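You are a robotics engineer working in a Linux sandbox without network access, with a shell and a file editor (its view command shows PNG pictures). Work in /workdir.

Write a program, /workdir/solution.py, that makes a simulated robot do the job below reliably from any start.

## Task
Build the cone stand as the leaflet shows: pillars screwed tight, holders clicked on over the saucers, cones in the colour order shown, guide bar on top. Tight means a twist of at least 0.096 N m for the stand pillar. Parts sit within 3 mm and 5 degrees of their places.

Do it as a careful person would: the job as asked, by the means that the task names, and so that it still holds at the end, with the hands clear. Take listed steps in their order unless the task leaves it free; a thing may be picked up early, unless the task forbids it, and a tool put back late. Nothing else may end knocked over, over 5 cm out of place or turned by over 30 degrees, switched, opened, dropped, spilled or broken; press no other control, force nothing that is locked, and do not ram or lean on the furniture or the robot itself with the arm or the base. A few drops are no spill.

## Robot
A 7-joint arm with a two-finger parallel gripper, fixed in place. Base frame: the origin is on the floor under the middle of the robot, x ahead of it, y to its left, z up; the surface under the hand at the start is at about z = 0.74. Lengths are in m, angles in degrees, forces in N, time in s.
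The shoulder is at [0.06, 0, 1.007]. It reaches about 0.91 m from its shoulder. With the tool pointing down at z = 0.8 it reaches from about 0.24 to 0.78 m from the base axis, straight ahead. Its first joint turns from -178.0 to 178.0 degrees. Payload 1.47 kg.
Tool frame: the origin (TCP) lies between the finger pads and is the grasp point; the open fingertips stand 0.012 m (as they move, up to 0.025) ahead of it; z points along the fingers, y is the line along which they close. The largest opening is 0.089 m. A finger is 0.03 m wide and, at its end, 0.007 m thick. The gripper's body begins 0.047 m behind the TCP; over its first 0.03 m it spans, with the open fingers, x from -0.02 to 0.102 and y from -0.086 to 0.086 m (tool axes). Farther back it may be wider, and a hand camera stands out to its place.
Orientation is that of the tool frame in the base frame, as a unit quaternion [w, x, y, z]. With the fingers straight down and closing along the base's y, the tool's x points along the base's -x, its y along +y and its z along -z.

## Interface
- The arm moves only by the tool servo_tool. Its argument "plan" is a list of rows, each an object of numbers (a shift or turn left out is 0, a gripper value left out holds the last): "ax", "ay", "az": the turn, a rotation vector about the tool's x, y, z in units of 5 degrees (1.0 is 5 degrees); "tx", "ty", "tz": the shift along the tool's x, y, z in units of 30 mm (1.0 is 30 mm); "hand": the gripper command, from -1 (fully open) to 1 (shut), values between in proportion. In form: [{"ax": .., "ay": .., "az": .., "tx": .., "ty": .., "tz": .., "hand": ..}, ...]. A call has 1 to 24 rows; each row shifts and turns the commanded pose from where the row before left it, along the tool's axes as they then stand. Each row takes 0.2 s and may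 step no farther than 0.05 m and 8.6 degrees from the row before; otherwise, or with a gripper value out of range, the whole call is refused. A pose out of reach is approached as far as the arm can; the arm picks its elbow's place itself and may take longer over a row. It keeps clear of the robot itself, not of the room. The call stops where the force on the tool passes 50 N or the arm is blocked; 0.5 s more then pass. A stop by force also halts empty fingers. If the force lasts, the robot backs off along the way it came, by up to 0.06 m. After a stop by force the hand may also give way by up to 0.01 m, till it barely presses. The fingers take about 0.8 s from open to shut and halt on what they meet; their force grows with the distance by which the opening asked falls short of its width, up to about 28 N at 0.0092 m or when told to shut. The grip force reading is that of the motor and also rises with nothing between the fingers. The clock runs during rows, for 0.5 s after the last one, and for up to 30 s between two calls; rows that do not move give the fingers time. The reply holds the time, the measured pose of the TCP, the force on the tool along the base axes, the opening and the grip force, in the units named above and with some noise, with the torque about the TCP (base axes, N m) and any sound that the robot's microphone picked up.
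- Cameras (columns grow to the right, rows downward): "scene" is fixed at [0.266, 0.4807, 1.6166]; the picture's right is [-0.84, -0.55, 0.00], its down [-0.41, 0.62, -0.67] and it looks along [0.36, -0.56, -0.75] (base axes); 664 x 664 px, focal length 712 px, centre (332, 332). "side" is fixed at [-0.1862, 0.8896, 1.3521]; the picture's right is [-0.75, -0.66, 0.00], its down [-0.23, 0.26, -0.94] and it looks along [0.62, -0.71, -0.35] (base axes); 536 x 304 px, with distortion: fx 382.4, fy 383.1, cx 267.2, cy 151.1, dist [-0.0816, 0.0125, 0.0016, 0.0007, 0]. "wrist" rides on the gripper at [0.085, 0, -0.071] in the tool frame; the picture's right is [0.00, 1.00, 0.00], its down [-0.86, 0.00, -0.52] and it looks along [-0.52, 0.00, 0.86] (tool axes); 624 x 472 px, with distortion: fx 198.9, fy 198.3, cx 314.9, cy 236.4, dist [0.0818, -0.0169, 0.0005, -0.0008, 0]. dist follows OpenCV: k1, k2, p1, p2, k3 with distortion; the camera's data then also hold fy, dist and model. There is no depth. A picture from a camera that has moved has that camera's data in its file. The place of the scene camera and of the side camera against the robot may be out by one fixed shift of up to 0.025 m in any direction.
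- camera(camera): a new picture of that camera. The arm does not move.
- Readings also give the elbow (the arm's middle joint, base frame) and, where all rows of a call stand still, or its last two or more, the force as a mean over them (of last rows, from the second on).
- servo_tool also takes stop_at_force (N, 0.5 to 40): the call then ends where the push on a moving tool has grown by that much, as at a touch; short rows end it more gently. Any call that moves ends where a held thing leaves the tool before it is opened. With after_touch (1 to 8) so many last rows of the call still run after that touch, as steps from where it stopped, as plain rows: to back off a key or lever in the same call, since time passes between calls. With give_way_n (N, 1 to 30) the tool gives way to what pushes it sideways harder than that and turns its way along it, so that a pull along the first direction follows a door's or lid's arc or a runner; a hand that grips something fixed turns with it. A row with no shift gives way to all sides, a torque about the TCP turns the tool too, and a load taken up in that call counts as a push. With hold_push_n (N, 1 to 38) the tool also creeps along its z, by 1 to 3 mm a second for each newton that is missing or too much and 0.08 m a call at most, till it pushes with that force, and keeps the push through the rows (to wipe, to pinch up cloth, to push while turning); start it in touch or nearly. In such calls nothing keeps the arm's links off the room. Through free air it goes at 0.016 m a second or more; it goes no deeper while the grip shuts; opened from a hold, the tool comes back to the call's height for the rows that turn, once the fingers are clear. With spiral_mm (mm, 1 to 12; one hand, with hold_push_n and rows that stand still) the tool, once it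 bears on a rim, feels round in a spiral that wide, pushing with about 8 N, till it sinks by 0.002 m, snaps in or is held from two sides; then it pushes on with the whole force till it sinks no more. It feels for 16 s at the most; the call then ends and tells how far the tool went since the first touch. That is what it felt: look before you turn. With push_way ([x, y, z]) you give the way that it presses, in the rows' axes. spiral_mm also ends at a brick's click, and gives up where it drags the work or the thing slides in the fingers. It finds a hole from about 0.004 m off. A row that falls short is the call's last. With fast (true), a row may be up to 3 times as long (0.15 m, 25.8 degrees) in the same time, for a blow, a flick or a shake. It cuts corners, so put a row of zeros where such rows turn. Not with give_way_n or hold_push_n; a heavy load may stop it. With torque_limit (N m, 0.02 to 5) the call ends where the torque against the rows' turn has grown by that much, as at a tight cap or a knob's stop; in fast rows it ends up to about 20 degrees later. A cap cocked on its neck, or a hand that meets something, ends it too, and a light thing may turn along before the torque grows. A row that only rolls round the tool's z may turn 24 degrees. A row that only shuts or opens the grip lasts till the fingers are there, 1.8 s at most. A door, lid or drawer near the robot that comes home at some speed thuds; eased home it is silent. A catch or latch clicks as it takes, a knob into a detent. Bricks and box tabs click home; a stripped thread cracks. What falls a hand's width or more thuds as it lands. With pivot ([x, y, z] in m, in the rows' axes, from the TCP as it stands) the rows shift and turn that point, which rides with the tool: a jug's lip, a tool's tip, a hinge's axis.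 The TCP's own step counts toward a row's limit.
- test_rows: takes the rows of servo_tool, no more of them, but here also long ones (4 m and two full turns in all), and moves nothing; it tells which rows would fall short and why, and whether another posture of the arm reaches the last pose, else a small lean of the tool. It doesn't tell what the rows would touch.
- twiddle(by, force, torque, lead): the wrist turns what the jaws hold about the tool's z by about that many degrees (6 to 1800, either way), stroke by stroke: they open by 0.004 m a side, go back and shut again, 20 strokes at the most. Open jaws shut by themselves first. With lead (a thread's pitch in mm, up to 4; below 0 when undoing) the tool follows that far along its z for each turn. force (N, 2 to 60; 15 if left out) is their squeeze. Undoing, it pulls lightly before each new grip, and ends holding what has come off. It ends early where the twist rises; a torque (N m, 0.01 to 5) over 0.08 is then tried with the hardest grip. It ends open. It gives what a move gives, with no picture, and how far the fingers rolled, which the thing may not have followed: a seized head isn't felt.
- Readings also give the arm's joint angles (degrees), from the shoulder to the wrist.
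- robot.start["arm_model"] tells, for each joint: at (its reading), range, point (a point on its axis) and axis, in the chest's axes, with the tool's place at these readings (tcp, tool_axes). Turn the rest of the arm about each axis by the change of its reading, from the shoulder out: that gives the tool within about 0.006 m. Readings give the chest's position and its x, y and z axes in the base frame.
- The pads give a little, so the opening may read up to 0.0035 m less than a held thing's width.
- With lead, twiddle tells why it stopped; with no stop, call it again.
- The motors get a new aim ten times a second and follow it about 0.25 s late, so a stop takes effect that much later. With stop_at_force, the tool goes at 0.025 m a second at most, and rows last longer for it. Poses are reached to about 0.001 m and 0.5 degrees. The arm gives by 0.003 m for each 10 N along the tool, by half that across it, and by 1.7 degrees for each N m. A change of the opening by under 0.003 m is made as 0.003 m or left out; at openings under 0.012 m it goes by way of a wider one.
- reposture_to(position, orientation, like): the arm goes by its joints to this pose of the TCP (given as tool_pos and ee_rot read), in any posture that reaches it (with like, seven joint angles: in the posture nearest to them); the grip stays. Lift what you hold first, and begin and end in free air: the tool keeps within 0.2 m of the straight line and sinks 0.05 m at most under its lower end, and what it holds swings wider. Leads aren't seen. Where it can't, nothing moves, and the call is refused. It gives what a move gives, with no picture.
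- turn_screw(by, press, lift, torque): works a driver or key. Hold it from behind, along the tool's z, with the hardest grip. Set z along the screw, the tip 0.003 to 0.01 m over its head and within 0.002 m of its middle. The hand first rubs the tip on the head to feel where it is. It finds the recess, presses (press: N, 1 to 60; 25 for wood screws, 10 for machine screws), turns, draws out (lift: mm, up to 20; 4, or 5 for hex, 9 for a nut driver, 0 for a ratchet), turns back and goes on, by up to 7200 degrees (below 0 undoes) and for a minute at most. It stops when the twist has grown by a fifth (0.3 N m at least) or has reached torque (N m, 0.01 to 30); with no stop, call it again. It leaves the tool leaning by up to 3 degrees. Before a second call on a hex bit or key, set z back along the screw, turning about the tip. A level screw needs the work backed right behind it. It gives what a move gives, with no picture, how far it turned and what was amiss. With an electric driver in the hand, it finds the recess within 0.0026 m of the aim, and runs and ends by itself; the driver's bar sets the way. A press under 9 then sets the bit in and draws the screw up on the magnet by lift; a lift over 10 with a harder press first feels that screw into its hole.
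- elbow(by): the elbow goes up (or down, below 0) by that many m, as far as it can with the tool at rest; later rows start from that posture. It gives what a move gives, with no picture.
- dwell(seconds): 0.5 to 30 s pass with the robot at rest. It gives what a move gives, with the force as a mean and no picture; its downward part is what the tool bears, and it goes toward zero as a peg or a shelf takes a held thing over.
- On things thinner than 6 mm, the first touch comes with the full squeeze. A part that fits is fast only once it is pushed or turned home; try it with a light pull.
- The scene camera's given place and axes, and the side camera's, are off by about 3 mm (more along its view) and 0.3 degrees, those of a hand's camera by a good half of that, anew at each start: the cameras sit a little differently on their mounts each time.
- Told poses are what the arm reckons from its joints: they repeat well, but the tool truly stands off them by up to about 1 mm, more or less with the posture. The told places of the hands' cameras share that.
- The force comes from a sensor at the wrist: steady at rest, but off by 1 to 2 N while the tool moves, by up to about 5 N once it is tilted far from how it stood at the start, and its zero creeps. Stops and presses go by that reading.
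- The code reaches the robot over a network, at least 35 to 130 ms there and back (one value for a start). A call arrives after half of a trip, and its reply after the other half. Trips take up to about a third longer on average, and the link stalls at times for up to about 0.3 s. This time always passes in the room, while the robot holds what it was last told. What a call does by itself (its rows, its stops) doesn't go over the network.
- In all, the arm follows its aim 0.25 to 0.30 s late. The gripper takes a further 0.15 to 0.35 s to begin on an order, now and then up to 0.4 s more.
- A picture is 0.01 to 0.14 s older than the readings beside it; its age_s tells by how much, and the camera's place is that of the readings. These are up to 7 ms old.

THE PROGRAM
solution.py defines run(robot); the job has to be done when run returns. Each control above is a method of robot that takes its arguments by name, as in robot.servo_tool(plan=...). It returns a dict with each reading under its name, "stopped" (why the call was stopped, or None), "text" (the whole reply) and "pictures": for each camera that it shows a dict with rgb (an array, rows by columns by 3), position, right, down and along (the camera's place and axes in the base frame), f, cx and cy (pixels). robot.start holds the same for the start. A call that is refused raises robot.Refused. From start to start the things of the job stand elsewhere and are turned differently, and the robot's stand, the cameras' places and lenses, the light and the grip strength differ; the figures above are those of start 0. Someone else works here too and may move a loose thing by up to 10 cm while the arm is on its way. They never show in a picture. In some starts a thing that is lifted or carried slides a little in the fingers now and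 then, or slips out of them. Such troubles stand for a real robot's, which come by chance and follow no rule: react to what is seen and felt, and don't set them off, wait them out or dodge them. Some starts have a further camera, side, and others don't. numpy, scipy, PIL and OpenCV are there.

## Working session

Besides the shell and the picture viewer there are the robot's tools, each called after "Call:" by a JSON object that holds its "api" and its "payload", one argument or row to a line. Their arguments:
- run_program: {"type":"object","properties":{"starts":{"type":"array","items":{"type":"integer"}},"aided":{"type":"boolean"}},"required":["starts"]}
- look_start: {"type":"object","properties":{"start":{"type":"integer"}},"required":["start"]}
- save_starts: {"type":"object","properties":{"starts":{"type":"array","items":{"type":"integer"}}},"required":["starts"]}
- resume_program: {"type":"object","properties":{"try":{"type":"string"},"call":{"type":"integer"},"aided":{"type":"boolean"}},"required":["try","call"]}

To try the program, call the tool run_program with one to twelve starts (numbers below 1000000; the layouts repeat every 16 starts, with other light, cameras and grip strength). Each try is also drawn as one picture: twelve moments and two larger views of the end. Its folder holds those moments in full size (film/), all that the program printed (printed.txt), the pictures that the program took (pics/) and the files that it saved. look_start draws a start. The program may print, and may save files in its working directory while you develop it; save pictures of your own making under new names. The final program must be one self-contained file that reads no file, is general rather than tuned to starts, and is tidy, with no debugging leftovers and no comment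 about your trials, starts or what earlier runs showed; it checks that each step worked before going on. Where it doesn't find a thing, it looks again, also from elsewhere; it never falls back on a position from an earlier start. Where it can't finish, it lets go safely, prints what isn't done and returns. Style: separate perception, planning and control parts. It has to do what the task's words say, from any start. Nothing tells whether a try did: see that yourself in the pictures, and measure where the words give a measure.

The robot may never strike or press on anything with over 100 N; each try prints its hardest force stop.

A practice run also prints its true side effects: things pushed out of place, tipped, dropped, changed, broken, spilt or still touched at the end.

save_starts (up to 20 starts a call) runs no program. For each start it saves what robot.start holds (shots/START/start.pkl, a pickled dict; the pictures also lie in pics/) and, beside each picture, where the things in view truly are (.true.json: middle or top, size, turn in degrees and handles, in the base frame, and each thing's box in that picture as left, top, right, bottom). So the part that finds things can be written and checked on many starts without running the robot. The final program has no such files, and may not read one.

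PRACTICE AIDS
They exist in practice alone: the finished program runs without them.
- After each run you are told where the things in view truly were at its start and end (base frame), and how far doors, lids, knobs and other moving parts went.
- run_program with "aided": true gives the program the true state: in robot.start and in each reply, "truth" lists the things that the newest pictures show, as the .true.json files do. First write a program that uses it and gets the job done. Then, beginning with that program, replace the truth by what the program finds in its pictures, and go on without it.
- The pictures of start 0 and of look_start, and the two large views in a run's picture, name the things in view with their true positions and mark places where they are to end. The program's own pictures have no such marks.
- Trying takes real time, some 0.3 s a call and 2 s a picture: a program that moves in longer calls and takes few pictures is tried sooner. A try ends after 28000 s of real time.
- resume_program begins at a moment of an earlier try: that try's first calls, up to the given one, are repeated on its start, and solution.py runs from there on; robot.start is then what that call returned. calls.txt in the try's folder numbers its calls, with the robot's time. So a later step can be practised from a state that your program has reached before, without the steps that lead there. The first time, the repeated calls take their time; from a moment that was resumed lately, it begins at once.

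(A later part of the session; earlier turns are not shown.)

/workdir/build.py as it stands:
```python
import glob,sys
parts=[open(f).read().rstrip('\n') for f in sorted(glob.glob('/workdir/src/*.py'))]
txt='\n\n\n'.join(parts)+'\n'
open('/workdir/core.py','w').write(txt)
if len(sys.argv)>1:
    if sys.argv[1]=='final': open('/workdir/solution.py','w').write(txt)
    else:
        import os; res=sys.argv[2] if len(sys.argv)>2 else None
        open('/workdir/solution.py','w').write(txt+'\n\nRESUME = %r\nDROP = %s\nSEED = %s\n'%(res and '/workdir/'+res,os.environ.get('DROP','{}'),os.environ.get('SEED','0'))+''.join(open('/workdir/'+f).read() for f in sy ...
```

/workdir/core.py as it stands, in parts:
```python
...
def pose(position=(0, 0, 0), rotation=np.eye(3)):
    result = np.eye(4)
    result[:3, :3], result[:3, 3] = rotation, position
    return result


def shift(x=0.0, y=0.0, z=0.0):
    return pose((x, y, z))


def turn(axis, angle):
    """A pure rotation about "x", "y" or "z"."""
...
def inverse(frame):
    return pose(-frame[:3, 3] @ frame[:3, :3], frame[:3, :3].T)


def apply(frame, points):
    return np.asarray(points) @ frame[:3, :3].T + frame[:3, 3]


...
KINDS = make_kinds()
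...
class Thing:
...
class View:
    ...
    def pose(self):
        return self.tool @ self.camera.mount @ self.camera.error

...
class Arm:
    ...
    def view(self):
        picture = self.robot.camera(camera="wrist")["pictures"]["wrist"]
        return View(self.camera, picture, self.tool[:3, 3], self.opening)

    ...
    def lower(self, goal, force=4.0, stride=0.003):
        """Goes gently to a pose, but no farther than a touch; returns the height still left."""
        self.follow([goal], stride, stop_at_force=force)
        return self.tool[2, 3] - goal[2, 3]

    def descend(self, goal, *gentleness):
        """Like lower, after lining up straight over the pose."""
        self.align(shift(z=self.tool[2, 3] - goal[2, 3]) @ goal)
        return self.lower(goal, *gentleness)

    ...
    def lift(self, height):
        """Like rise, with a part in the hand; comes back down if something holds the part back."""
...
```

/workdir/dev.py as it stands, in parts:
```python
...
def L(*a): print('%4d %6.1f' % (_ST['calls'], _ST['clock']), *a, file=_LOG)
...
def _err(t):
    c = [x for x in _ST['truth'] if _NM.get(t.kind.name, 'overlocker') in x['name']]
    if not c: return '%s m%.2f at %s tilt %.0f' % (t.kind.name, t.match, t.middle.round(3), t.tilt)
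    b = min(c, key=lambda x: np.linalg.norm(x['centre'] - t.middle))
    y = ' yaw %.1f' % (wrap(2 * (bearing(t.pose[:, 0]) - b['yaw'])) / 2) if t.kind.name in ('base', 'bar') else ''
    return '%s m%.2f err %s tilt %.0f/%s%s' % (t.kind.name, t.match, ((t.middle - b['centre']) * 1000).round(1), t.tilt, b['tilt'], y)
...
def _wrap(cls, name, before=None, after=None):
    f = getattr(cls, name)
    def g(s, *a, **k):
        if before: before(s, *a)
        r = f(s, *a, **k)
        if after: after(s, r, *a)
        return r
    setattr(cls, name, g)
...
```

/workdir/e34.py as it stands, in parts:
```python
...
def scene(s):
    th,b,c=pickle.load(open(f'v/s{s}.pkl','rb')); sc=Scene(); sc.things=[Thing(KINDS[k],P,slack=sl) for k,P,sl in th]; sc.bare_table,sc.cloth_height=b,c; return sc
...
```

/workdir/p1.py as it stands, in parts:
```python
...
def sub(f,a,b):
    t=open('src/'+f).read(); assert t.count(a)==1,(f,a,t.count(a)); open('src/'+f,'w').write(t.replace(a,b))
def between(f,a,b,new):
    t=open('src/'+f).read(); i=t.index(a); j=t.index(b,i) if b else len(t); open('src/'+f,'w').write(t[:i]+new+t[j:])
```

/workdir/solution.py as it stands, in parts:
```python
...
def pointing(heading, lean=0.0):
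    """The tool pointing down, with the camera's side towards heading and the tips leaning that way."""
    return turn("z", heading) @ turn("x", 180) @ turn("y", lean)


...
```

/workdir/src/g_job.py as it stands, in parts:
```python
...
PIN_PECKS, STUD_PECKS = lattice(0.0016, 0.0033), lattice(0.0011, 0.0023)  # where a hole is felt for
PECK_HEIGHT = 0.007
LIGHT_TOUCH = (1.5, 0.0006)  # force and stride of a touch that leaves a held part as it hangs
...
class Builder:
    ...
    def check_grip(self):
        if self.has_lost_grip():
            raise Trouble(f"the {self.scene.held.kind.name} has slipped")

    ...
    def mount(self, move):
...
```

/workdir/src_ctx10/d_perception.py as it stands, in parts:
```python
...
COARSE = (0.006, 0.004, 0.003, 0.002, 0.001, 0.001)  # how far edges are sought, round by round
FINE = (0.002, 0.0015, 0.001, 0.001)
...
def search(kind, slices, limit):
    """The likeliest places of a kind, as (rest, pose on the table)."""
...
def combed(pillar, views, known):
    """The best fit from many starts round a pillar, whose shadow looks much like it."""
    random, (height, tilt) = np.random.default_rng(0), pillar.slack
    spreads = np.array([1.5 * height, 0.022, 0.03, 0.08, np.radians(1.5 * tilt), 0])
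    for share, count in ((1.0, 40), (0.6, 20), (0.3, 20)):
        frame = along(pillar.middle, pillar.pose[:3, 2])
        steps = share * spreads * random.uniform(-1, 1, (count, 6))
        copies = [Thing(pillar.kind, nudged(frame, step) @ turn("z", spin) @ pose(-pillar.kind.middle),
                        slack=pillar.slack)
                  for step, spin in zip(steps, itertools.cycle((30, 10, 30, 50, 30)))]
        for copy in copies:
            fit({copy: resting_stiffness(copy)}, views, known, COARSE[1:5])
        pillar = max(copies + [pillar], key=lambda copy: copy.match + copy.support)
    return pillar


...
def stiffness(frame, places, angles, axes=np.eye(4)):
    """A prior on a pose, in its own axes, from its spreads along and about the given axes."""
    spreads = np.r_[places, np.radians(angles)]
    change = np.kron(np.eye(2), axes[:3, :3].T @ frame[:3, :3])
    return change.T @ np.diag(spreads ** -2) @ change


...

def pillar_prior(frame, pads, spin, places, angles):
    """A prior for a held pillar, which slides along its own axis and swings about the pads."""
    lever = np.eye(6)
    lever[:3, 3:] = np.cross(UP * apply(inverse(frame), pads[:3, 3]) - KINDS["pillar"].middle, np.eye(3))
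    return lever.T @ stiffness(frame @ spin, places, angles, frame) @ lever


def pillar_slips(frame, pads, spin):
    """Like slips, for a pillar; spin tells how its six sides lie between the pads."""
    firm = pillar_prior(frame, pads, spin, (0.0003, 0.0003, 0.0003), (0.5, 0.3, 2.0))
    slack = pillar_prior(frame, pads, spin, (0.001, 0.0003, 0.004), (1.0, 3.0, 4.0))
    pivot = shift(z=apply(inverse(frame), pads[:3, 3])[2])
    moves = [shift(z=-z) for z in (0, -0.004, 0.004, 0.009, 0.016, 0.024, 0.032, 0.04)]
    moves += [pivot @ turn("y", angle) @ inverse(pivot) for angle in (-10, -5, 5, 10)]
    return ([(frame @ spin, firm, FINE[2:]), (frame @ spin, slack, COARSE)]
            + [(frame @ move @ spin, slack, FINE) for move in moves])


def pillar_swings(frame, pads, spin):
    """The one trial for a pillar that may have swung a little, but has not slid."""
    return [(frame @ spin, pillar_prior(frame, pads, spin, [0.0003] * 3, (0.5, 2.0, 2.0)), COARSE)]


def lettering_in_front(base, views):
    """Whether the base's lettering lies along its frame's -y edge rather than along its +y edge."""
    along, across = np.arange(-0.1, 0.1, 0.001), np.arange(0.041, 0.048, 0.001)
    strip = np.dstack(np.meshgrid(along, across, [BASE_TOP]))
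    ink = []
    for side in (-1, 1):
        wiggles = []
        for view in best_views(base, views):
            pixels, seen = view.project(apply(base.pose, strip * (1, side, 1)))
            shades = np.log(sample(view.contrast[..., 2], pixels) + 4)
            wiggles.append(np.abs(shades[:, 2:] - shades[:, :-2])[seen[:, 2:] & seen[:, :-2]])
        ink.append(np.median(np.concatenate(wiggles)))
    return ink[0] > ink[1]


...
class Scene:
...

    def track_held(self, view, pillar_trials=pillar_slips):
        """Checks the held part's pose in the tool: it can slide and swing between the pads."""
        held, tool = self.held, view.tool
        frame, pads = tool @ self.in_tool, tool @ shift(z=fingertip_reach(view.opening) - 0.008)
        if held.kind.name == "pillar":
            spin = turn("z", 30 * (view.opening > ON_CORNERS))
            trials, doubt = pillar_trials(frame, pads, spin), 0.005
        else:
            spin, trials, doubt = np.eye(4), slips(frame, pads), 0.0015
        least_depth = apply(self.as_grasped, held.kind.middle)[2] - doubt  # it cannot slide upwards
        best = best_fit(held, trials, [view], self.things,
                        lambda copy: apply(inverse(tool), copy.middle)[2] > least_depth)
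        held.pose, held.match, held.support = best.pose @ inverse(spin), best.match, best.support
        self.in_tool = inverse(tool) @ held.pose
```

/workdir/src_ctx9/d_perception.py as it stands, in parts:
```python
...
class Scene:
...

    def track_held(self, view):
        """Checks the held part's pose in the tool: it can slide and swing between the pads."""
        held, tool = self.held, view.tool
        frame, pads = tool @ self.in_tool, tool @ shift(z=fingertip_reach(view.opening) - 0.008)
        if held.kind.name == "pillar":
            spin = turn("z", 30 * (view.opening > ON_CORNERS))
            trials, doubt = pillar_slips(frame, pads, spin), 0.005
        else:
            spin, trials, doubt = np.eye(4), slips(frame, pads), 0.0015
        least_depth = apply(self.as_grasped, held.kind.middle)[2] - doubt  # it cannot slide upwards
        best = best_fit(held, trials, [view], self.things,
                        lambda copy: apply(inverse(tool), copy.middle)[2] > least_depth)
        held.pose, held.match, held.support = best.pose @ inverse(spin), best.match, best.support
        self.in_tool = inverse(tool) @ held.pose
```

```bash
cd /workdir && cat > p2.py <<'EOF'
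from p1 import *
sub('d_perception.py', '''def pillar_slips(frame, pads, spin):
''', '''def swing_about(pads, frame, angle):
    """A held pillar's turn about the line between the pads, in its own frame."""
    pivot = shift(z=apply(inverse(frame), pads[:3, 3])[2])
    return pivot @ turn("y", angle) @ inverse(pivot)


def pillar_slips(frame, pads, spin):
''')
sub('d_perception.py', '''    pivot = shift(z=apply(inverse(frame), pads[:3, 3])[2])
    moves = [shift(z=-z) for z in (0, -0.004, 0.004, 0.009, 0.016, 0.024, 0.032, 0.04)]
    moves += [pivot @ turn("y", angle) @ inverse(pivot) for angle in (-10, -5, 5, 10)]
''', '''    moves = [shift(z=-z) for z in (0, -0.004, 0.004, 0.009, 0.016, 0.024, 0.032, 0.04)]
    moves += [swing_about(pads, frame, angle) for angle in (-10, -5, 5, 10)]
''')
sub('d_perception.py', '''    """The one trial for a pillar that may have swung a little, but has not slid."""
    return [(frame @ spin, pillar_prior(frame, pads, spin, [0.0003] * 3, (0.5, 2.0, 2.0)), COARSE)]
''', '''    """Trials for a pillar that may have swung a little, but has not slid."""
    prior = pillar_prior(frame, pads, spin, [0.00007] * 3, (0.5, 2.0, 2.0))
    return [(frame @ swing_about(pads, frame, angle) @ spin, prior, FINE) for angle in (0, -2, 2, -4, 4)]
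''')
sub('d_perception.py', 'The best fit from many starts round a pillar', 'The best fit from many first guesses round a pillar')
EOF
python p2.py && awk 'length>105' src/*.py; DROP="{'stop':'saucer'}" python build.py dev.py && cat > pk.py <<'EOF'
import sys,glob,re
for r in sorted(glob.glob(f'runs/{sys.argv[1]}*')):
    out=[];n=None
    for l in open(r+'/log.txt'):
        if "'stop_at_force': 1.5" in l: n=0
        elif n is not None and re.search(r'v\d+ held',l): n+=1
        elif 'TROUBLE' in l: out.append('%s!%s'%(n,l.split('TROUBLE')[1].strip()[:30])); n=None
        elif n is not None and ('twiddle' in l or 'track base' in l): out.append(str(n)); n=None
    print(r[5:],out)
EOF
python pk.py 060
```

```text
060_start120 ['12', '1']
060_start122 ['1', '1']
060_start123 ['8!the pillar did not go on', '1', '3']
```

Call:
{"api": "run_program", "payload": {
  "starts": [120,123,69,75,67,70],
  "aided": true
}}

```text
start 120: the program ran to its end; ended at 372 s after 93 calls; force stops 0; side effects: none; picture: runs/061_start120/film.png
truly, at the start (base frame, m): cone stand base middle [0.557, -0.019, 0.774], turned -88.0 degrees; cone saucer middle [0.529, 0.222, 0.755], turned 170.0 degrees; overlocker cone middle [0.744, 0.326, 0.799], turned -64.0 degrees; cone saucer middle [0.688, 0.154, 0.755], turned 1.0 degrees; overlocker cone middle [0.428, 0.403, 0.763], turned 33.0 degrees; cone saucer middle [0.709, 0.232, 0.755], turned -81.0 degrees; overlocker cone middle [0.617, 0.3, 0.799], turned 90.0 degrees; thread guide bar middle [0.617, -0.405, 0.761], turned 0.0 degrees; stand pillar middle [0.637, -0.335, 0.839], turned 90.0 degrees; stand pillar middle [0.717, -0.335, 0.839], turned 90.0 degrees; cone holder middle [0.592,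 -0.199, 0.755], turned 116.0 degrees; cone holder middle [0.504, -0.192, 0.755], turned 103.0 degrees; cone holder middle [0.565, -0.289, 0.764], turned 115.0 degrees; pillar parts board middle [0.617, -0.33, 0.749], turned -90.0 degrees
truly, at the end (base frame, m): cone stand base middle [0.557, -0.019, 0.774], turned -88.0 degrees; cone saucer middle [0.529, 0.222, 0.755], turned 170.0 degrees; overlocker cone middle [0.744, 0.326, 0.799], turned -64.0 degrees; cone saucer middle [0.688, 0.154, 0.755], turned 1.0 degrees; overlocker cone middle [0.428, 0.403, 0.763], turned 33.0 degrees; cone saucer middle [0.709, 0.232, 0.755], turned -81.0 degrees; overlocker cone middle [0.617, 0.3, 0.799], turned 90.0 degrees; thread guide bar middle [0.617, -0.405, 0.761], turned 0.0 degrees; stand pillar middle [0.558, 0.109, 0.846], turned 170.0 degrees; stand pillar middle [0.566, -0.147, 0.846], turned 79.0 degrees; cone holder middle [0.592, -0.199, 0.755], turned 116.0 degrees; cone holder middle [0.506, -0.202, 0.755], turned 104.0 degrees; cone holder middle [0.564, -0.29, 0.764], turned 164.0 degrees; pillar parts board middle [0.617, -0.33, 0.749], turned -90.0 degrees; cone stand leaflet middle [0.862, -0.039, 0.873], turned -90.0 degrees
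RuntimeError: stopped as asked at saucer
end 93 {}

start 123: the program ran to its end; ended at 475 s after 190 calls; force stops 0; side effects: none; picture: runs/061_start123/film.png
truly, at the start (base frame, m): cone stand base middle [0.589, 0.012, 0.774], turned -110.0 degrees; cone saucer middle [0.522, 0.25, 0.755], turned 90.0 degrees; overlocker cone middle [0.741, 0.334, 0.799], turned -41.0 degrees; cone saucer middle [0.617, 0.25, 0.755], turned 90.0 degrees; overlocker cone middle [0.522, 0.35, 0.799], turned 90.0 degrees; cone saucer middle [0.7, 0.224, 0.755], turned -108.0 degrees; overlocker cone middle [0.604, 0.322, 0.799], turned -84.0 degrees; thread guide bar middle [0.62, -0.365, 0.761], turned 0.0 degrees; stand pillar middle [0.64, -0.295, 0.839], turned 90.0 degrees; stand pillar middle [0.72, -0.296, 0.839], turned 90.0 degrees; cone holder middle [0.508, -0.28, 0.764], turned -75.0 degrees; cone holder middle [0.58, -0.228, 0.764], turned -161.0 degrees; cone holder middle [0.669, -0.247, 0.764], turned -62.0 degrees
truly, at the end (base frame, m): cone stand base middle [0.589, 0.013, 0.774], turned -110.0 degrees; cone saucer middle [0.522, 0.25, 0.755], turned 90.0 degrees; overlocker cone middle [0.741, 0.334, 0.799], turned -41.0 degrees; cone saucer middle [0.617, 0.25, 0.755], turned 90.0 degrees; overlocker cone middle [0.522, 0.35, 0.799], turned 90.0 degrees; cone saucer middle [0.7, 0.224, 0.755], turned -108.0 degrees; overlocker cone middle [0.604, 0.322, 0.799], turned -84.0 degrees; thread guide bar middle [0.62, -0.365, 0.761], turned 0.0 degrees; stand pillar middle [0.638, 0.131, 0.846], turned 105.0 degrees; stand pillar middle [0.55, -0.109, 0.846], turned 89.0 degrees; cone holder middle [0.506, -0.281,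 0.764], turned -137.0 degrees; cone holder middle [0.58, -0.231, 0.764], turned -98.0 degrees; cone holder middle [0.667, -0.248, 0.764], turned -111.0 degrees; pillar parts board middle [0.62, -0.29, 0.749], turned -90.0 degrees; cone stand leaflet middle [0.868, -0.001, 0.873], turned -90.0 degrees
131 T the pillar did not go on
Setback: the pillar did not go on.
RuntimeError: stopped as asked at saucer
end 190 {}

start 69: the program ran to its end; ended at 364 s after 92 calls; force stops 0; side effects: none; picture: runs/061_start69/film.png
truly, at the start (base frame, m): cone stand base middle [0.556, -0.03, 0.774], turned 175.0 degrees; cone saucer middle [0.475, 0.096, 0.754], turned 56.0 degrees; overlocker cone middle [0.734, 0.297, 0.799], turned -2.0 degrees; cone saucer middle [0.617, 0.15, 0.755], turned 90.0 degrees; overlocker cone middle [0.497, 0.21, 0.799], turned -18.0 degrees; cone saucer middle [0.723, 0.209, 0.755], turned 61.0 degrees; overlocker cone middle [0.617, 0.25, 0.799], turned 90.0 degrees; thread guide bar middle [0.617, -0.455, 0.761], turned 0.0 degrees; stand pillar middle [0.637, -0.385, 0.839], turned 90.0 degrees; stand pillar middle [0.717, -0.385, 0.839], turned 90.0 degrees; cone holder middle [0.668, -0.298, 0.764], turned -66.0 degrees; cone holder middle [0.511, -0.197, 0.755], turned -163.0 degrees; cone holder middle [0.62, -0.22, 0.755], turned 66.0 degrees; cone parts board middle [0.617, 0.2, 0.744], turned -90.0 degrees
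truly, at the end (base frame, m): cone stand base middle [0.556, -0.03, 0.774], turned 175.0 degrees; cone saucer middle [0.475, 0.096, 0.754], turned 56.0 degrees; overlocker cone middle [0.734, 0.297, 0.799], turned -2.0 degrees; cone saucer middle [0.617, 0.15, 0.755], turned 90.0 degrees; overlocker cone middle [0.497, 0.21, 0.799], turned -18.0 degrees; cone saucer middle [0.723, 0.209, 0.755], turned 61.0 degrees; overlocker cone middle [0.617, 0.25, 0.799], turned 90.0 degrees; thread guide bar middle [0.617, -0.455, 0.761], turned 0.0 degrees; stand pillar middle [0.683, -0.048, 0.846], turned 151.0 degrees; stand pillar middle [0.428, -0.023, 0.846], turned 146.0 degrees; cone holder middle [0.668, -0.298, 0.764], turned -66.0 degrees; cone holder middle [0.511, -0.197, 0.755], turned -163.0 degrees; cone holder middle [0.62, -0.22, 0.755], turned 66.0 degrees; cone parts board middle [0.617, 0.2, 0.744], turned -90.0 degrees
RuntimeError: stopped as asked at saucer
end 92 {}

start 75: the program ran to its end; ended at 383 s after 115 calls; force stops 0; side effects: none; picture: runs/061_start75/film.png
truly, at the start (base frame, m): cone stand base middle [0.589, 0.012, 0.774], turned -110.0 degrees; cone saucer middle [0.522, 0.25, 0.755], turned 90.0 degrees; overlocker cone middle [0.741, 0.334, 0.799], turned -41.0 degrees; cone saucer middle [0.617, 0.25, 0.755], turned 90.0 degrees; overlocker cone middle [0.522, 0.35, 0.799], turned 90.0 degrees; cone saucer middle [0.7, 0.224, 0.755], turned -108.0 degrees; overlocker cone middle [0.604, 0.322, 0.799], turned -84.0 degrees; thread guide bar middle [0.62, -0.365, 0.761], turned 0.0 degrees; stand pillar middle [0.64, -0.295, 0.839], turned 90.0 degrees; stand pillar middle [0.72, -0.296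, 0.839], turned 90.0 degrees; cone holder middle [0.508, -0.28, 0.764], turned -75.0 degrees; cone holder middle [0.579, -0.229, 0.764], turned -161.0 degrees; cone holder middle [0.669, -0.247, 0.764], turned -62.0 degrees; pillar parts board middle [0.62, -0.29, 0.749], turned -90.0 degrees
truly, at the end (base frame, m): cone stand base middle [0.589, 0.012, 0.774], turned -110.0 degrees; cone saucer middle [0.522, 0.25, 0.755], turned 90.0 degrees; overlocker cone middle [0.741, 0.334, 0.799], turned -41.0 degrees; cone saucer middle [0.617, 0.25, 0.755], turned 90.0 degrees; overlocker cone middle [0.522, 0.35, 0.799], turned 90.0 degrees; cone saucer middle [0.7, 0.224, 0.755], turned -108.0 degrees; overlocker cone middle [0.604, 0.322, 0.799], turned -84.0 degrees; thread guide bar middle [0.62, -0.365, 0.761], turned 0.0 degrees; stand pillar middle [0.637, 0.131, 0.846], turned 167.0 degrees; stand pillar middle [0.551, -0.11, 0.846], turned 74.0 degrees; cone holder middle [0.505, -0.281, 0.764], turned -137.0 degrees; cone holder middle [0.58, -0.231, 0.764], turned -98.0 degrees; cone holder middle [0.667, -0.248, 0.764], turned -111.0 degrees; pillar parts board middle [0.62, -0.29, 0.749], turned -90.0 degrees; cone stand leaflet middle [0.868, -0.002, 0.873], turned -90.0 degrees
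RuntimeError: stopped as asked at saucer
end 115 {}

start 67: the program ran to its end; ended at 439 s after 127 calls; force stops 0; side effects: none; picture: runs/061_start67/film.png
truly, at the start (base frame, m): cone stand base middle [0.679, 0.024, 0.774], turned -94.0 degrees; cone saucer middle [0.519, 0.264, 0.755], turned -175.0 degrees; overlocker cone middle [0.83, 0.318, 0.763], turned 65.0 degrees; cone saucer middle [0.603, 0.25, 0.755], turned 87.0 degrees; overlocker cone middle [0.497, 0.404, 0.799], turned 131.0 degrees; cone saucer middle [0.697, 0.245, 0.755], turned 87.0 degrees; overlocker cone middle [0.647, 0.324, 0.799], turned -15.0 degrees; thread guide bar middle [0.617, -0.355, 0.761], turned 0.0 degrees; stand pillar middle [0.637, -0.285, 0.839], turned 90.0 degrees; stand pillar middle [0.717, -0.285, 0.839], turned 90.0 degrees; cone holder middle [0.7, -0.194, 0.764], turned -30.0 degrees; cone holder middle [0.54, -0.1, 0.755], turned -159.0 degrees; cone holder middle [0.63, -0.182, 0.764], turned 35.0 degrees; pillar parts board middle [0.617, -0.28, 0.749], turned -90.0 degrees
truly, at the end (base frame, m): cone stand base middle [0.676, 0.024, 0.774], turned -96.0 degrees; cone saucer middle [0.519, 0.264, 0.755], turned -175.0 degrees; overlocker cone middle [0.83, 0.318, 0.763], turned 65.0 degrees; cone saucer middle [0.603, 0.25, 0.755], turned 87.0 degrees; overlocker cone middle [0.497, 0.404, 0.799], turned 131.0 degrees; cone saucer middle [0.697, 0.245, 0.755], turned 87.0 degrees; overlocker cone middle [0.647, 0.324, 0.799], turned -15.0 degrees; thread guide bar middle [0.617, -0.355, 0.761], turned 0.0 degrees; stand pillar middle [0.694, 0.15, 0.846], turned 92.0 degrees; stand pillar middle [0.669,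 -0.104, 0.846], turned 77.0 degrees; cone holder middle [0.698, -0.196, 0.764], turned -93.0 degrees; cone holder middle [0.54, -0.1, 0.755], turned -159.0 degrees; cone holder middle [0.631, -0.184, 0.764], turned -27.0 degrees; cone stand leaflet middle [0.862, 0.01, 0.873], turned -90.0 degrees; pillar parts board middle [0.617, -0.28, 0.749], turned -90.0 degrees
51 T the part is held back
Setback: the part is held back.
103 T the pillar did not go on
Setback: the pillar did not go on.
RuntimeError: stopped as asked at saucer
end 127 {}

start 70: the program ran to its end; ended at 349 s after 81 calls; force stops 0; side effects: none; picture: runs/061_start70/film.png
truly, at the start (base frame, m): cone stand base middle [0.568, 0.001, 0.774], turned 161.0 degrees; cone saucer middle [0.521, 0.269, 0.755], turned 107.0 degrees; overlocker cone middle [0.76, 0.417, 0.799], turned 159.0 degrees; cone saucer middle [0.617, 0.3, 0.755], turned 90.0 degrees; overlocker cone middle [0.389, 0.374, 0.763], turned -91.0 degrees; cone saucer middle [0.712, 0.3, 0.755], turned 90.0 degrees; overlocker cone middle [0.587, 0.433, 0.799], turned 72.0 degrees; thread guide bar middle [0.624, -0.298, 0.761], turned 1.0 degrees; stand pillar middle [0.643, -0.228, 0.839], turned 91.0 degrees; stand pillar middle [0.723, -0.227, 0.839], turned 91.0 degrees; cone holder middle [0.563, -0.237, 0.764], turned -124.0 degrees; cone holder middle [0.588, -0.168, 0.764], turned 3.0 degrees; cone holder middle [0.688, -0.174, 0.764], turned 90.0 degrees; pillar parts board middle [0.623, -0.223, 0.749], turned -89.0 degrees
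truly, at the end (base frame, m): cone stand base middle [0.568, 0.001, 0.774], turned 161.0 degrees; cone saucer middle [0.521, 0.269, 0.755], turned 107.0 degrees; overlocker cone middle [0.76, 0.417, 0.799], turned 159.0 degrees; cone saucer middle [0.617, 0.3, 0.755], turned 90.0 degrees; overlocker cone middle [0.389, 0.374, 0.763], turned -91.0 degrees; cone saucer middle [0.712, 0.3, 0.755], turned 90.0 degrees; overlocker cone middle [0.587, 0.433, 0.799], turned 72.0 degrees; thread guide bar middle [0.624, -0.298, 0.761], turned 1.0 degrees; stand pillar middle [0.688, -0.046, 0.846], turned 94.0 degrees; stand pillar middle [0.446, 0.038, 0.846], turned 107.0 degrees; cone holder middle [0.566, -0.239, 0.764], turned -61.0 degrees; cone holder middle [0.588, -0.171, 0.764], turned -60.0 degrees; cone holder middle [0.686, -0.174, 0.764], turned 140.0 degrees; pillar parts board middle [0.623, -0.223, 0.749], turned -89.0 degrees; cone parts board middle [0.617, 0.35, 0.744], turned -90.0 degrees; cone stand leaflet middle [0.866, 0.07, 0.873], turned -89.0 degrees
RuntimeError: stopped as asked at saucer
end 81 {}
```

```bash
cd /workdir && python build.py final; python pk.py 061; python - <<'EOF'
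import re
for r,a,b in (('061_start123',29,131),('061_start67',28,106)):
    print('==',r); line=''
    for l in open(f'/workdir/runs/{r}/log.txt'):
        try: c=int(l.split()[0])
        except: continue
        if not a<=c<=b: continue
        m=re.search(r'(v\d+) held s(\S+) pillar m\S+ err (\[.*?\]) tilt (\S+)',l)
        if m: line+=' %s s%s %s t%s'%(m[1],m[2],re.sub(r'\s+',' ',m[3]),m[4])
        m=re.search(r"'stop_at_force': (4.0|1.5)\} \[(.*?)\] F (\[.*?\])",l)
        if m: line+=' @%s F%s'%(m[2].replace(' ',''),m[3].replace(' ',''))
        if 'lowered' in l: print(c,line,'left',l.split('left')[1].split()[0]); line=''
        if 'TROUBLE' in l or 'track base' in l: print(c,re.sub(r'\s+',' ',l.strip())[10:])
EOF
```

```text
061_start120 ['1', '3']
061_start123 ['19!the pillar did not go on', '1', '1']
061_start67 ['1!the part is held back', '1!the pillar did not go on', '1']
061_start69 ['1', '1']
061_start70 ['1', '1']
061_start75 ['1', '6']
== 061_start123
33  v12 s0.28 [ 0.4 0.7 -0.4] t0/0 v13 s0.30 [-0.3 1.5 -0.4] t0/0 @0.638,0.1328,0.9171 F[0.1,0.0,-1.4] left -0.6
42  v14 s0.29 [-0.2 1.1 0.5] t0/1 @0.6384,0.1286,0.9099 F[0.0,0.1,-0.3] left 12.3
48  v15 s0.28 [ 0.6 1.1 -0.1] t1/0 @0.6376,0.1319,0.9098 F[-0.2,-0.6,-0.2] left 12.2
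53  v16 s0.27 [0.8 0.9 0.6] t1/1 @0.637,0.1333,0.9099 F[-0.2,-0.2,0.2] left 12.4
58  v17 s0.26 [1.2 1. 0.1] t0/2 @0.6387,0.1318,0.9097 F[0.2,-0.1,0.2] left 12.1
64  v18 s0.26 [0.5 1.3 0.4] t0/2 @0.6375,0.1324,0.9098 F[-0.4,0.0,-0.5] left 12.2
68  v19 s0.25 [1.2 0.8 0.6] t1/3 @0.637,0.1312,0.9098 F[0.4,-0.2,0.0] left 12.2
72  v20 s0.25 [1.4 0.9 0.1] t0/2 @0.6385,0.1333,0.9097 F[0.4,-0.1,0.3] left 12.0
76  v21 s0.25 [ 0.6 0.7 -0.9] t1/3 @0.6394,0.1328,0.9096 F[-0.1,0.0,-0.1] left 11.9
82  v22 s0.25 [ 1.3 0.9 -0.5] t0/3 @0.6372,0.1335,0.9097 F[0.1,-0.1,0.0] left 12.0
86  v23 s0.23 [ 1.4 1.7 -0.5] t1/3 @0.638,0.134,0.9097 F[0.5,-0.2,-0.1] left 12.0
90  v24 s0.25 [ 1.6 1.5 -0.3] t0/3 @0.6376,0.1306,0.9099 F[0.4,-0.1,-0.1] left 12.2
95  v25 s0.25 [1. 0.8 0.3] t0/3 @0.6394,0.1319,0.9093 F[0.8,0.4,-0.4] left 11.6
99  v26 s0.23 [ 2.4 1.2 -0.8] t1/3 @0.6363,0.1313,0.9098 F[-0.1,-0.1,-0.2] left 12.1
104  v27 s0.22 [2. 0.7 0. ] t1/5 @0.6399,0.1334,0.9095 F[1.0,0.1,0.2] left 11.7
108  v28 s0.27 [ 0.2 0.9 -0.7] t3/5 @0.6359,0.135,0.9093 F[0.6,-0.1,-0.3] left 11.5
114  v29 s0.27 [ 1.1 1.3 -0.4] t0/3 @0.6381,0.1309,0.9093 F[0.5,0.0,0.1] left 11.5
118  v30 s0.27 [ 0.9 0.5 -0.3] t1/3 @0.6349,0.1324,0.9094 F[0.3,0.1,-0.1] left 11.6
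123  v31 s0.28 [ 0.2 0.5 -0.5] t1/3 @0.635,0.1317,0.9092 F[0.1,-0.1,-0.2] left 11.4
127  v32 s0.27 [ 0.3 0.7 -1.9] t0/3 @0.6372,0.1348,0.9092 F[0.5,0.0,-0.2] left 11.4
131  v33 s0.26 [ 1. 1.3 -0.5] t0/3 @0.639,0.133,0.9089 F[0.4,-0.2,-0.1] left 11.1
131 TROUBLE the pillar did not go on
== 061_start67
33  v12 s0.33 [ 0.2 -0.5 0.3] t0/0 v13 s0.34 [ 0.1 -0.1 1.4] t0/0 @0.6938,0.1511,0.9203 F[0.0,0.0,-1.1] left 1.5
43  v14 s0.29 [ 0.2 -0.3 1.7] t0/0 @0.6951,0.1471,0.9131 F[-0.1,-0.2,0.3] left 14.2
49  v15 s0.28 [ 0.8 -0.2 -0.7] t1/0 @0.6937,0.1514,0.9111 F[-1.5,0.7,-1.4] left 10.0
51  @0.6944,0.1515,0.9112 F[1.0,0.0,-0.8] left 0.1
51 ROUBLE the part is held back
71  @0.6949,0.1521,0.905 F[0.0,-0.3,0.1] left -0.9
82  @0.7164,-0.2856,0.894 F[0.2,-0.1,0.2] left -0.0
88  v26 s0.36 [ 0.5 -0.5 0.5] t0/0 v27 s0.38 [-0.1 0.2 -0.3] t1/1 @0.6743,-0.1035,0.9189 F[0.0,-0.1,-1.0] left 0.8
97  v28 s0.35 [ 0.2 -0.5 0.2] t0/0 @0.6748,-0.109,0.9104 F[0.1,-0.4,0.1] left 12.4
103  v29 s0.36 [-0.1 -0.2 0.5] t0/0 @0.6758,-0.1046,0.9188 F[0.4,-0.6,0.6] left 20.8
103 TROUBLE the pillar did not go on
```

```bash
cd /workdir && rm -rf src_try && cp -r src src_try && cat > p2.py <<'EOF'
from p1 import *
between('g_job.py', '''        for offset in STUD_PECKS:
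''', '''    def mount(self, move):''', '''        for offset in STUD_PECKS:
            arm.lift(PECK_HEIGHT)
            self.check_grip()
            tool = pose(offset) @ goal @ inverse(scene.in_tool)
            if abs(top - arm.descend(tool, *LIGHT_TOUCH)) < 0.0007:
                continue
            sunk = top - arm.lower(tool)
            if abs(sunk) > 0.003:  # if it is higher, it has slid; if much deeper, it is beside the stud
                return 0 < sunk < 0.0075
            top -= min(sunk, 0)
        return False

''')
EOF
cat p1.py; python p2.py; sed -n '/def find_stud/,/def mount/p' src/g_job.py
cat > dev_off.py <<'EOF'

_fs = Builder.find_stud
def _find(s, seated):
    a = _RNG[0].uniform(0, 6.283); off = np.array([np.cos(a), np.sin(a), 0]) * 0.0012
    L('OFFSET', (off * 1000).round(1)); r = _fs(s, pose(off) @ seated); L('FOUND', r); return r
Builder.find_stud = _find
def _peek(s, r, h):
    if h == PECK_HEIGHT and _ST['B'].scene.held.kind.name == 'pillar':
        s.view(); L('  v%d peek' % _ST['n'], _err(Thing(KINDS['pillar'], s.tool @ _ST['B'].scene.in_tool)))
_wrap(Arm, 'lift', after=_peek)
EOF
DROP="{'stop':'saucer'}" python build.py dev.py,dev_off.py; cat > pk.py <<'EOF'
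import sys,glob,re
for r in sorted(glob.glob(f'runs/{sys.argv[1]}*')):
    print('==',r[5:]); line=None
    for l in open(r+'/log.txt'):
        if 'OFFSET' in l: line=l.split('OFFSET')[1].strip()
        elif 'TROUBLE' in l and line is None: print('   !',l.split('TROUBLE')[1].strip()[:40])
        elif line is None: continue
        elif "'stop_at_force': 4.0" in l: line+='F'
        elif 'lowered' in l: line+=l.split('left')[1].split()[0]
        elif re.search('peek|held',l) and 'tilt' in l: line+=' (%s)'%l.split('tilt')[1].split('/')[1].split()[0]
        elif 'FOUND' in l or 'TROUBLE' in l: print('  ',line,*l.split()[2:]); line=None
EOF
```

```text
import re
def sub(f,a,b):
    t=open('src/'+f).read(); assert t.count(a)==1,(f,a,t.count(a)); open('src/'+f,'w').write(t.replace(a,b))
def between(f,a,b,new):
    t=open('src/'+f).read(); i=t.index(a); j=t.index(b,i) if b else len(t); open('src/'+f,'w').write(t[:i]+new+t[j:])
    def find_stud(self, seated):
        """Pecks about with the held pillar till it sinks deeper than where it met the stud's top."""
        arm, scene, goal = self.arm, self.scene, shift(z=-0.003) @ seated
        top = arm.descend(goal @ inverse(scene.in_tool) @ shift(y=0.004), *LIGHT_TOUCH)
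        sag = top - (STUD_TOP - BASE_TOP + 0.003)
        if sag < -0.005:
            return False
        if abs(sag) > 0.0015:
            scene.note_sag(arm.tool, sag)
            top -= sag
        for offset in STUD_PECKS:
            arm.lift(PECK_HEIGHT)
            self.check_grip()
            tool = pose(offset) @ goal @ inverse(scene.in_tool)
            if abs(top - arm.descend(tool, *LIGHT_TOUCH)) < 0.0007:
                continue
            sunk = top - arm.lower(tool)
            if abs(sunk) > 0.003:  # if it is higher, it has slid; if much deeper, it is beside the stud
                return 0 < sunk < 0.0075
            top -= min(sunk, 0)
        return False

    def mount(self, move):
```

Call:
{"api": "run_program", "payload": {
  "starts": [120,123,69,67],
  "aided": true
}}

```text
start 120: the program ran to its end; ended at 399 s after 111 calls; force stops 0; side effects: none; picture: runs/062_start120/film.png
truly, at the start (base frame, m): cone stand base middle [0.557, -0.019, 0.774], turned -88.0 degrees; cone saucer middle [0.529, 0.222, 0.755], turned 170.0 degrees; overlocker cone middle [0.744, 0.326, 0.799], turned -64.0 degrees; cone saucer middle [0.688, 0.154, 0.755], turned 1.0 degrees; overlocker cone middle [0.428, 0.403, 0.763], turned 33.0 degrees; cone saucer middle [0.709, 0.232, 0.755], turned -81.0 degrees; overlocker cone middle [0.617, 0.3, 0.799], turned 90.0 degrees; thread guide bar middle [0.617, -0.405, 0.761], turned 0.0 degrees; stand pillar middle [0.637, -0.335, 0.839], turned 90.0 degrees; stand pillar middle [0.717, -0.335, 0.839], turned 90.0 degrees; cone holder middle [0.592, -0.199, 0.755], turned 116.0 degrees; cone holder middle [0.504, -0.192, 0.755], turned 103.0 degrees; cone holder middle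 [0.565, -0.289, 0.764], turned 115.0 degrees; pillar parts board middle [0.617, -0.33, 0.749], turned -90.0 degrees
truly, at the end (base frame, m): cone stand base middle [0.556, -0.018, 0.774], turned -88.0 degrees; cone saucer middle [0.529, 0.222, 0.755], turned 170.0 degrees; overlocker cone middle [0.744, 0.326, 0.799], turned -64.0 degrees; cone saucer middle [0.688, 0.154, 0.755], turned 1.0 degrees; overlocker cone middle [0.428, 0.403, 0.763], turned 33.0 degrees; cone saucer middle [0.709, 0.232, 0.755], turned -81.0 degrees; overlocker cone middle [0.617, 0.3, 0.799], turned 90.0 degrees; thread guide bar middle [0.617, -0.405, 0.761], turned 0.0 degrees; stand pillar middle [0.558, 0.11, 0.846], turned 169.0 degrees; stand pillar middle [0.565, -0.146, 0.846], turned 82.0 degrees; cone holder middle [0.592, -0.199, 0.755], turned 116.0 degrees; cone holder middle [0.504, -0.192, 0.755], turned 103.0 degrees; cone holder middle [0.564, -0.29, 0.764], turned 165.0 degrees; pillar parts board middle [0.617, -0.33, 0.749], turned -90.0 degrees; cone stand leaflet middle [0.862, -0.039, 0.873], turned -90.0 degrees
RuntimeError: stopped as asked at saucer
end 111 {}

start 123: the program ran to its end; ended at 390 s after 100 calls; force stops 0; side effects: none; picture: runs/062_start123/film.png
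truly, at the start (base frame, m): cone stand base middle [0.589, 0.012, 0.774], turned -110.0 degrees; cone saucer middle [0.522, 0.25, 0.755], turned 90.0 degrees; overlocker cone middle [0.741, 0.334, 0.799], turned -41.0 degrees; cone saucer middle [0.617, 0.25, 0.755], turned 90.0 degrees; overlocker cone middle [0.522, 0.35, 0.799], turned 90.0 degrees; cone saucer middle [0.7, 0.224, 0.755], turned -108.0 degrees; overlocker cone middle [0.604, 0.322, 0.799], turned -84.0 degrees; thread guide bar middle [0.62, -0.365, 0.761], turned 0.0 degrees; stand pillar middle [0.64, -0.295, 0.839], turned 90.0 degrees; stand pillar middle [0.72, -0.296, 0.839], turned 90.0 degrees; cone holder middle [0.508, -0.28, 0.764], turned -75.0 degrees; cone holder middle [0.58, -0.228, 0.764], turned -161.0 degrees; cone holder middle [0.669, -0.247, 0.764], turned -62.0 degrees
truly, at the end (base frame, m): cone stand base middle [0.59, 0.012, 0.774], turned -110.0 degrees; cone saucer middle [0.522, 0.25, 0.755], turned 90.0 degrees; overlocker cone middle [0.741, 0.334, 0.799], turned -41.0 degrees; cone saucer middle [0.617, 0.25, 0.755], turned 90.0 degrees; overlocker cone middle [0.522, 0.35, 0.799], turned 90.0 degrees; cone saucer middle [0.7, 0.224, 0.755], turned -108.0 degrees; overlocker cone middle [0.604, 0.322, 0.799], turned -84.0 degrees; thread guide bar middle [0.62, -0.365, 0.761], turned 0.0 degrees; stand pillar middle [0.638, 0.131, 0.846], turned 103.0 degrees; stand pillar middle [0.551, -0.11, 0.846], turned 88.0 degrees; cone holder middle [0.506, -0.281, 0.764], turned -137.0 degrees; cone holder middle [0.58, -0.231, 0.764], turned -98.0 degrees; cone holder middle [0.667, -0.248, 0.764], turned -111.0 degrees; pillar parts board middle [0.62, -0.29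, 0.749], turned -90.0 degrees; cone stand leaflet middle [0.868, -0.001, 0.873], turned -90.0 degrees
RuntimeError: stopped as asked at saucer
end 100 {}

start 69: the program ran to its end; ended at 368 s after 95 calls; force stops 0; side effects: none; picture: runs/062_start69/film.png
truly, at the start (base frame, m): cone stand base middle [0.556, -0.03, 0.774], turned 175.0 degrees; cone saucer middle [0.475, 0.096, 0.754], turned 56.0 degrees; overlocker cone middle [0.734, 0.297, 0.799], turned -2.0 degrees; cone saucer middle [0.617, 0.15, 0.755], turned 90.0 degrees; overlocker cone middle [0.497, 0.21, 0.799], turned -18.0 degrees; cone saucer middle [0.723, 0.209, 0.755], turned 61.0 degrees; overlocker cone middle [0.617, 0.25, 0.799], turned 90.0 degrees; thread guide bar middle [0.617, -0.455, 0.761], turned 0.0 degrees; stand pillar middle [0.637, -0.385, 0.839], turned 90.0 degrees; stand pillar middle [0.717, -0.385, 0.839], turned 90.0 degrees; cone holder middle [0.668, -0.298, 0.764], turned -66.0 degrees; cone holder middle [0.511, -0.197, 0.755], turned -163.0 degrees; cone holder middle [0.62, -0.22, 0.755], turned 66.0 degrees; cone parts board middle [0.617, 0.2, 0.744], turned -90.0 degrees
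truly, at the end (base frame, m): cone stand base middle [0.555, -0.031, 0.774], turned 175.0 degrees; cone saucer middle [0.475, 0.096, 0.754], turned 56.0 degrees; overlocker cone middle [0.734, 0.297, 0.799], turned -2.0 degrees; cone saucer middle [0.617, 0.15, 0.755], turned 90.0 degrees; overlocker cone middle [0.497, 0.21, 0.799], turned -18.0 degrees; cone saucer middle [0.723, 0.209, 0.755], turned 61.0 degrees; overlocker cone middle [0.617, 0.25, 0.799], turned 90.0 degrees; thread guide bar middle [0.617, -0.455, 0.761], turned 0.0 degrees; stand pillar middle [0.683, -0.047, 0.846], turned 153.0 degrees; stand pillar middle [0.428, -0.024, 0.846], turned 90.0 degrees; cone holder middle [0.668, -0.298, 0.764], turned -66.0 degrees; cone holder middle [0.511, -0.197, 0.755], turned -163.0 degrees; cone holder middle [0.62, -0.22, 0.755], turned 66.0 degrees; cone parts board middle [0.617, 0.2, 0.744], turned -90.0 degrees
RuntimeError: stopped as asked at saucer
end 95 {}

start 67: the program ran to its end; ended at 363 s after 90 calls; force stops 0; side effects: none; picture: runs/062_start67/film.png
truly, at the start (base frame, m): cone stand base middle [0.679, 0.024, 0.774], turned -94.0 degrees; cone saucer middle [0.519, 0.264, 0.755], turned -175.0 degrees; overlocker cone middle [0.83, 0.318, 0.763], turned 65.0 degrees; cone saucer middle [0.603, 0.25, 0.755], turned 87.0 degrees; overlocker cone middle [0.497, 0.404, 0.799], turned 131.0 degrees; cone saucer middle [0.697, 0.245, 0.755], turned 87.0 degrees; overlocker cone middle [0.647, 0.324, 0.799], turned -15.0 degrees; thread guide bar middle [0.617, -0.355, 0.761], turned 0.0 degrees; stand pillar middle [0.637, -0.285, 0.839], turned 90.0 degrees; stand pillar middle [0.717, -0.285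, 0.839], turned 90.0 degrees; cone holder middle [0.7, -0.194, 0.764], turned -30.0 degrees; cone holder middle [0.54, -0.1, 0.755], turned -159.0 degrees; cone holder middle [0.63, -0.182, 0.764], turned 35.0 degrees; pillar parts board middle [0.617, -0.28, 0.749], turned -90.0 degrees
truly, at the end (base frame, m): cone stand base middle [0.678, 0.024, 0.774], turned -94.0 degrees; cone saucer middle [0.519, 0.264, 0.755], turned -175.0 degrees; overlocker cone middle [0.83, 0.318, 0.763], turned 65.0 degrees; cone saucer middle [0.603, 0.25, 0.755], turned 87.0 degrees; overlocker cone middle [0.497, 0.404, 0.799], turned 131.0 degrees; cone saucer middle [0.697, 0.245, 0.755], turned 87.0 degrees; overlocker cone middle [0.647, 0.324, 0.799], turned -15.0 degrees; thread guide bar middle [0.617, -0.355, 0.761], turned 0.0 degrees; stand pillar middle [0.693, 0.151, 0.846], turned 108.0 degrees; stand pillar middle [0.674, -0.104, 0.846], turned 93.0 degrees; cone holder middle [0.698, -0.196, 0.764], turned -93.0 degrees; cone holder middle [0.54, -0.1, 0.755], turned -159.0 degrees; cone holder middle [0.631, -0.184, 0.764], turned -27.0 degrees; cone stand leaflet middle [0.862, 0.01, 0.873], turned -90.0 degrees; pillar parts board middle [0.617, -0.28, 0.749], turned -90.0 degrees
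RuntimeError: stopped as asked at saucer
end 90 {}
```

```bash
cd /workdir; python pk.py 062
```

```text
== 062_start120
   [0.4 1.1 0. ]12.0 (0)12.0 (0)12.1 (0)11.9 (0)8.3F8.3 FOUND True
   [-0.1  1.2  0. ]13.9 (0)11.3 (0)11.9 (0)8.1F8.1 FOUND True
== 062_start123
   [ 0.1 -1.2  0. ]12.0 (0)11.0F8.1 FOUND True
   [ 1.2 -0.1  0. ]12.4 (0)12.6 (0)12.4 (0)12.5 (0)8.3F8.3 FOUND True
== 062_start67
   [0.2 1.2 0. ]12.2 (0)10.8F8.2 FOUND True
   [-0.4 -1.1  0. ]12.3 (0)12.2 (0)8.2F8.2 FOUND True
== 062_start69
   [ 1.1 -0.4  0. ]12.4 (0)12.3 (0)8.3F8.3 FOUND True
   [-1.1 -0.5  0. ]12.0 (0)10.9F8.1 FOUND True
```

```bash
cd /workdir && cp src_ctx10/d_perception.py src/d_perception.py && cat > p2.py <<'EOF'
from p1 import *
between('d_perception.py', 'def pillar_prior(frame', 'def lettering_in_front', '''def pillar_slips(frame, pads, spin):
    """Like slips, for a pillar; spin tells how its six sides lie between the pads."""
    pivot = shift(z=apply(inverse(frame), pads[:3, 3])[2])
    lever = np.eye(6)
    lever[:3, 3:] = np.cross(pivot[:3, 3] - KINDS["pillar"].middle, np.eye(3))
    firm = lever.T @ stiffness(frame @ spin, (0.0003, 0.0003, 0.0003), (0.5, 0.3, 2.0), frame) @ lever
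    slack = lever.T @ stiffness(frame @ spin, (0.001, 0.0003, 0.004), (1.0, 3.0, 4.0), frame) @ lever
    moves = [shift(z=-z) for z in (0, -0.004, 0.004, 0.009, 0.016, 0.024, 0.032, 0.04)]
    moves += [pivot @ turn("y", angle) @ inverse(pivot) for angle in (-10, -5, 5, 10)]
    return ([(frame @ spin, firm, FINE[2:]), (frame @ spin, slack, COARSE)]
            + [(frame @ move @ spin, slack, FINE) for move in moves])


''')
sub('d_perception.py', 'def track_held(self, view, pillar_trials=pillar_slips):', 'def track_held(self, view):')
sub('d_perception.py', 'trials, doubt = pillar_trials(frame, pads, spin), 0.005', 'trials, doubt = pillar_slips(frame, pads, spin), 0.005')
sub('d_perception.py', 'The best fit from many starts round a pillar', 'The best fit from many first guesses round a pillar')
sub('g_job.py', '''            if abs(top - arm.descend(tool, *LIGHT_TOUCH)) < 0.0007:
                continue
''', '''            if abs(top - arm.descend(tool, *LIGHT_TOUCH)) < 0.0007:
                continue  # still on the top, where a firm push would swing it between the pads
''')
EOF
python p2.py && awk 'length>105' src/*.py; python build.py final && grep -n "pillar_prior\|pillar_swings" solution.py; python - <<'EOF'
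import numpy as np, importlib.util
def load(f):
    s=importlib.util.spec_from_file_location(f[:-3],f); m=importlib.util.module_from_spec(s); import sys; sys.modules[f[:-3]]=m; s.loader.exec_module(m); return m
a,b=load('final_v3.py'),load('solution.py')
fr=a.shift(.5,.1,.8)@a.turn('y',3)@a.turn('z',20); pads=a.shift(.51,.1,.93)@a.pointing(20); sp=a.turn('z',30)
print(all(np.allclose(x[0],y[0]) and np.allclose(x[1],y[1]) and x[2]==y[2] for x,y in zip(a.pillar_slips(fr,pads,sp),b.pillar_slips(fr,pads,sp))))
EOF
cp solution.py final_v4.py; rm -rf src_ctx10b; cp -r src src_ctx10b
```

```text
True
```

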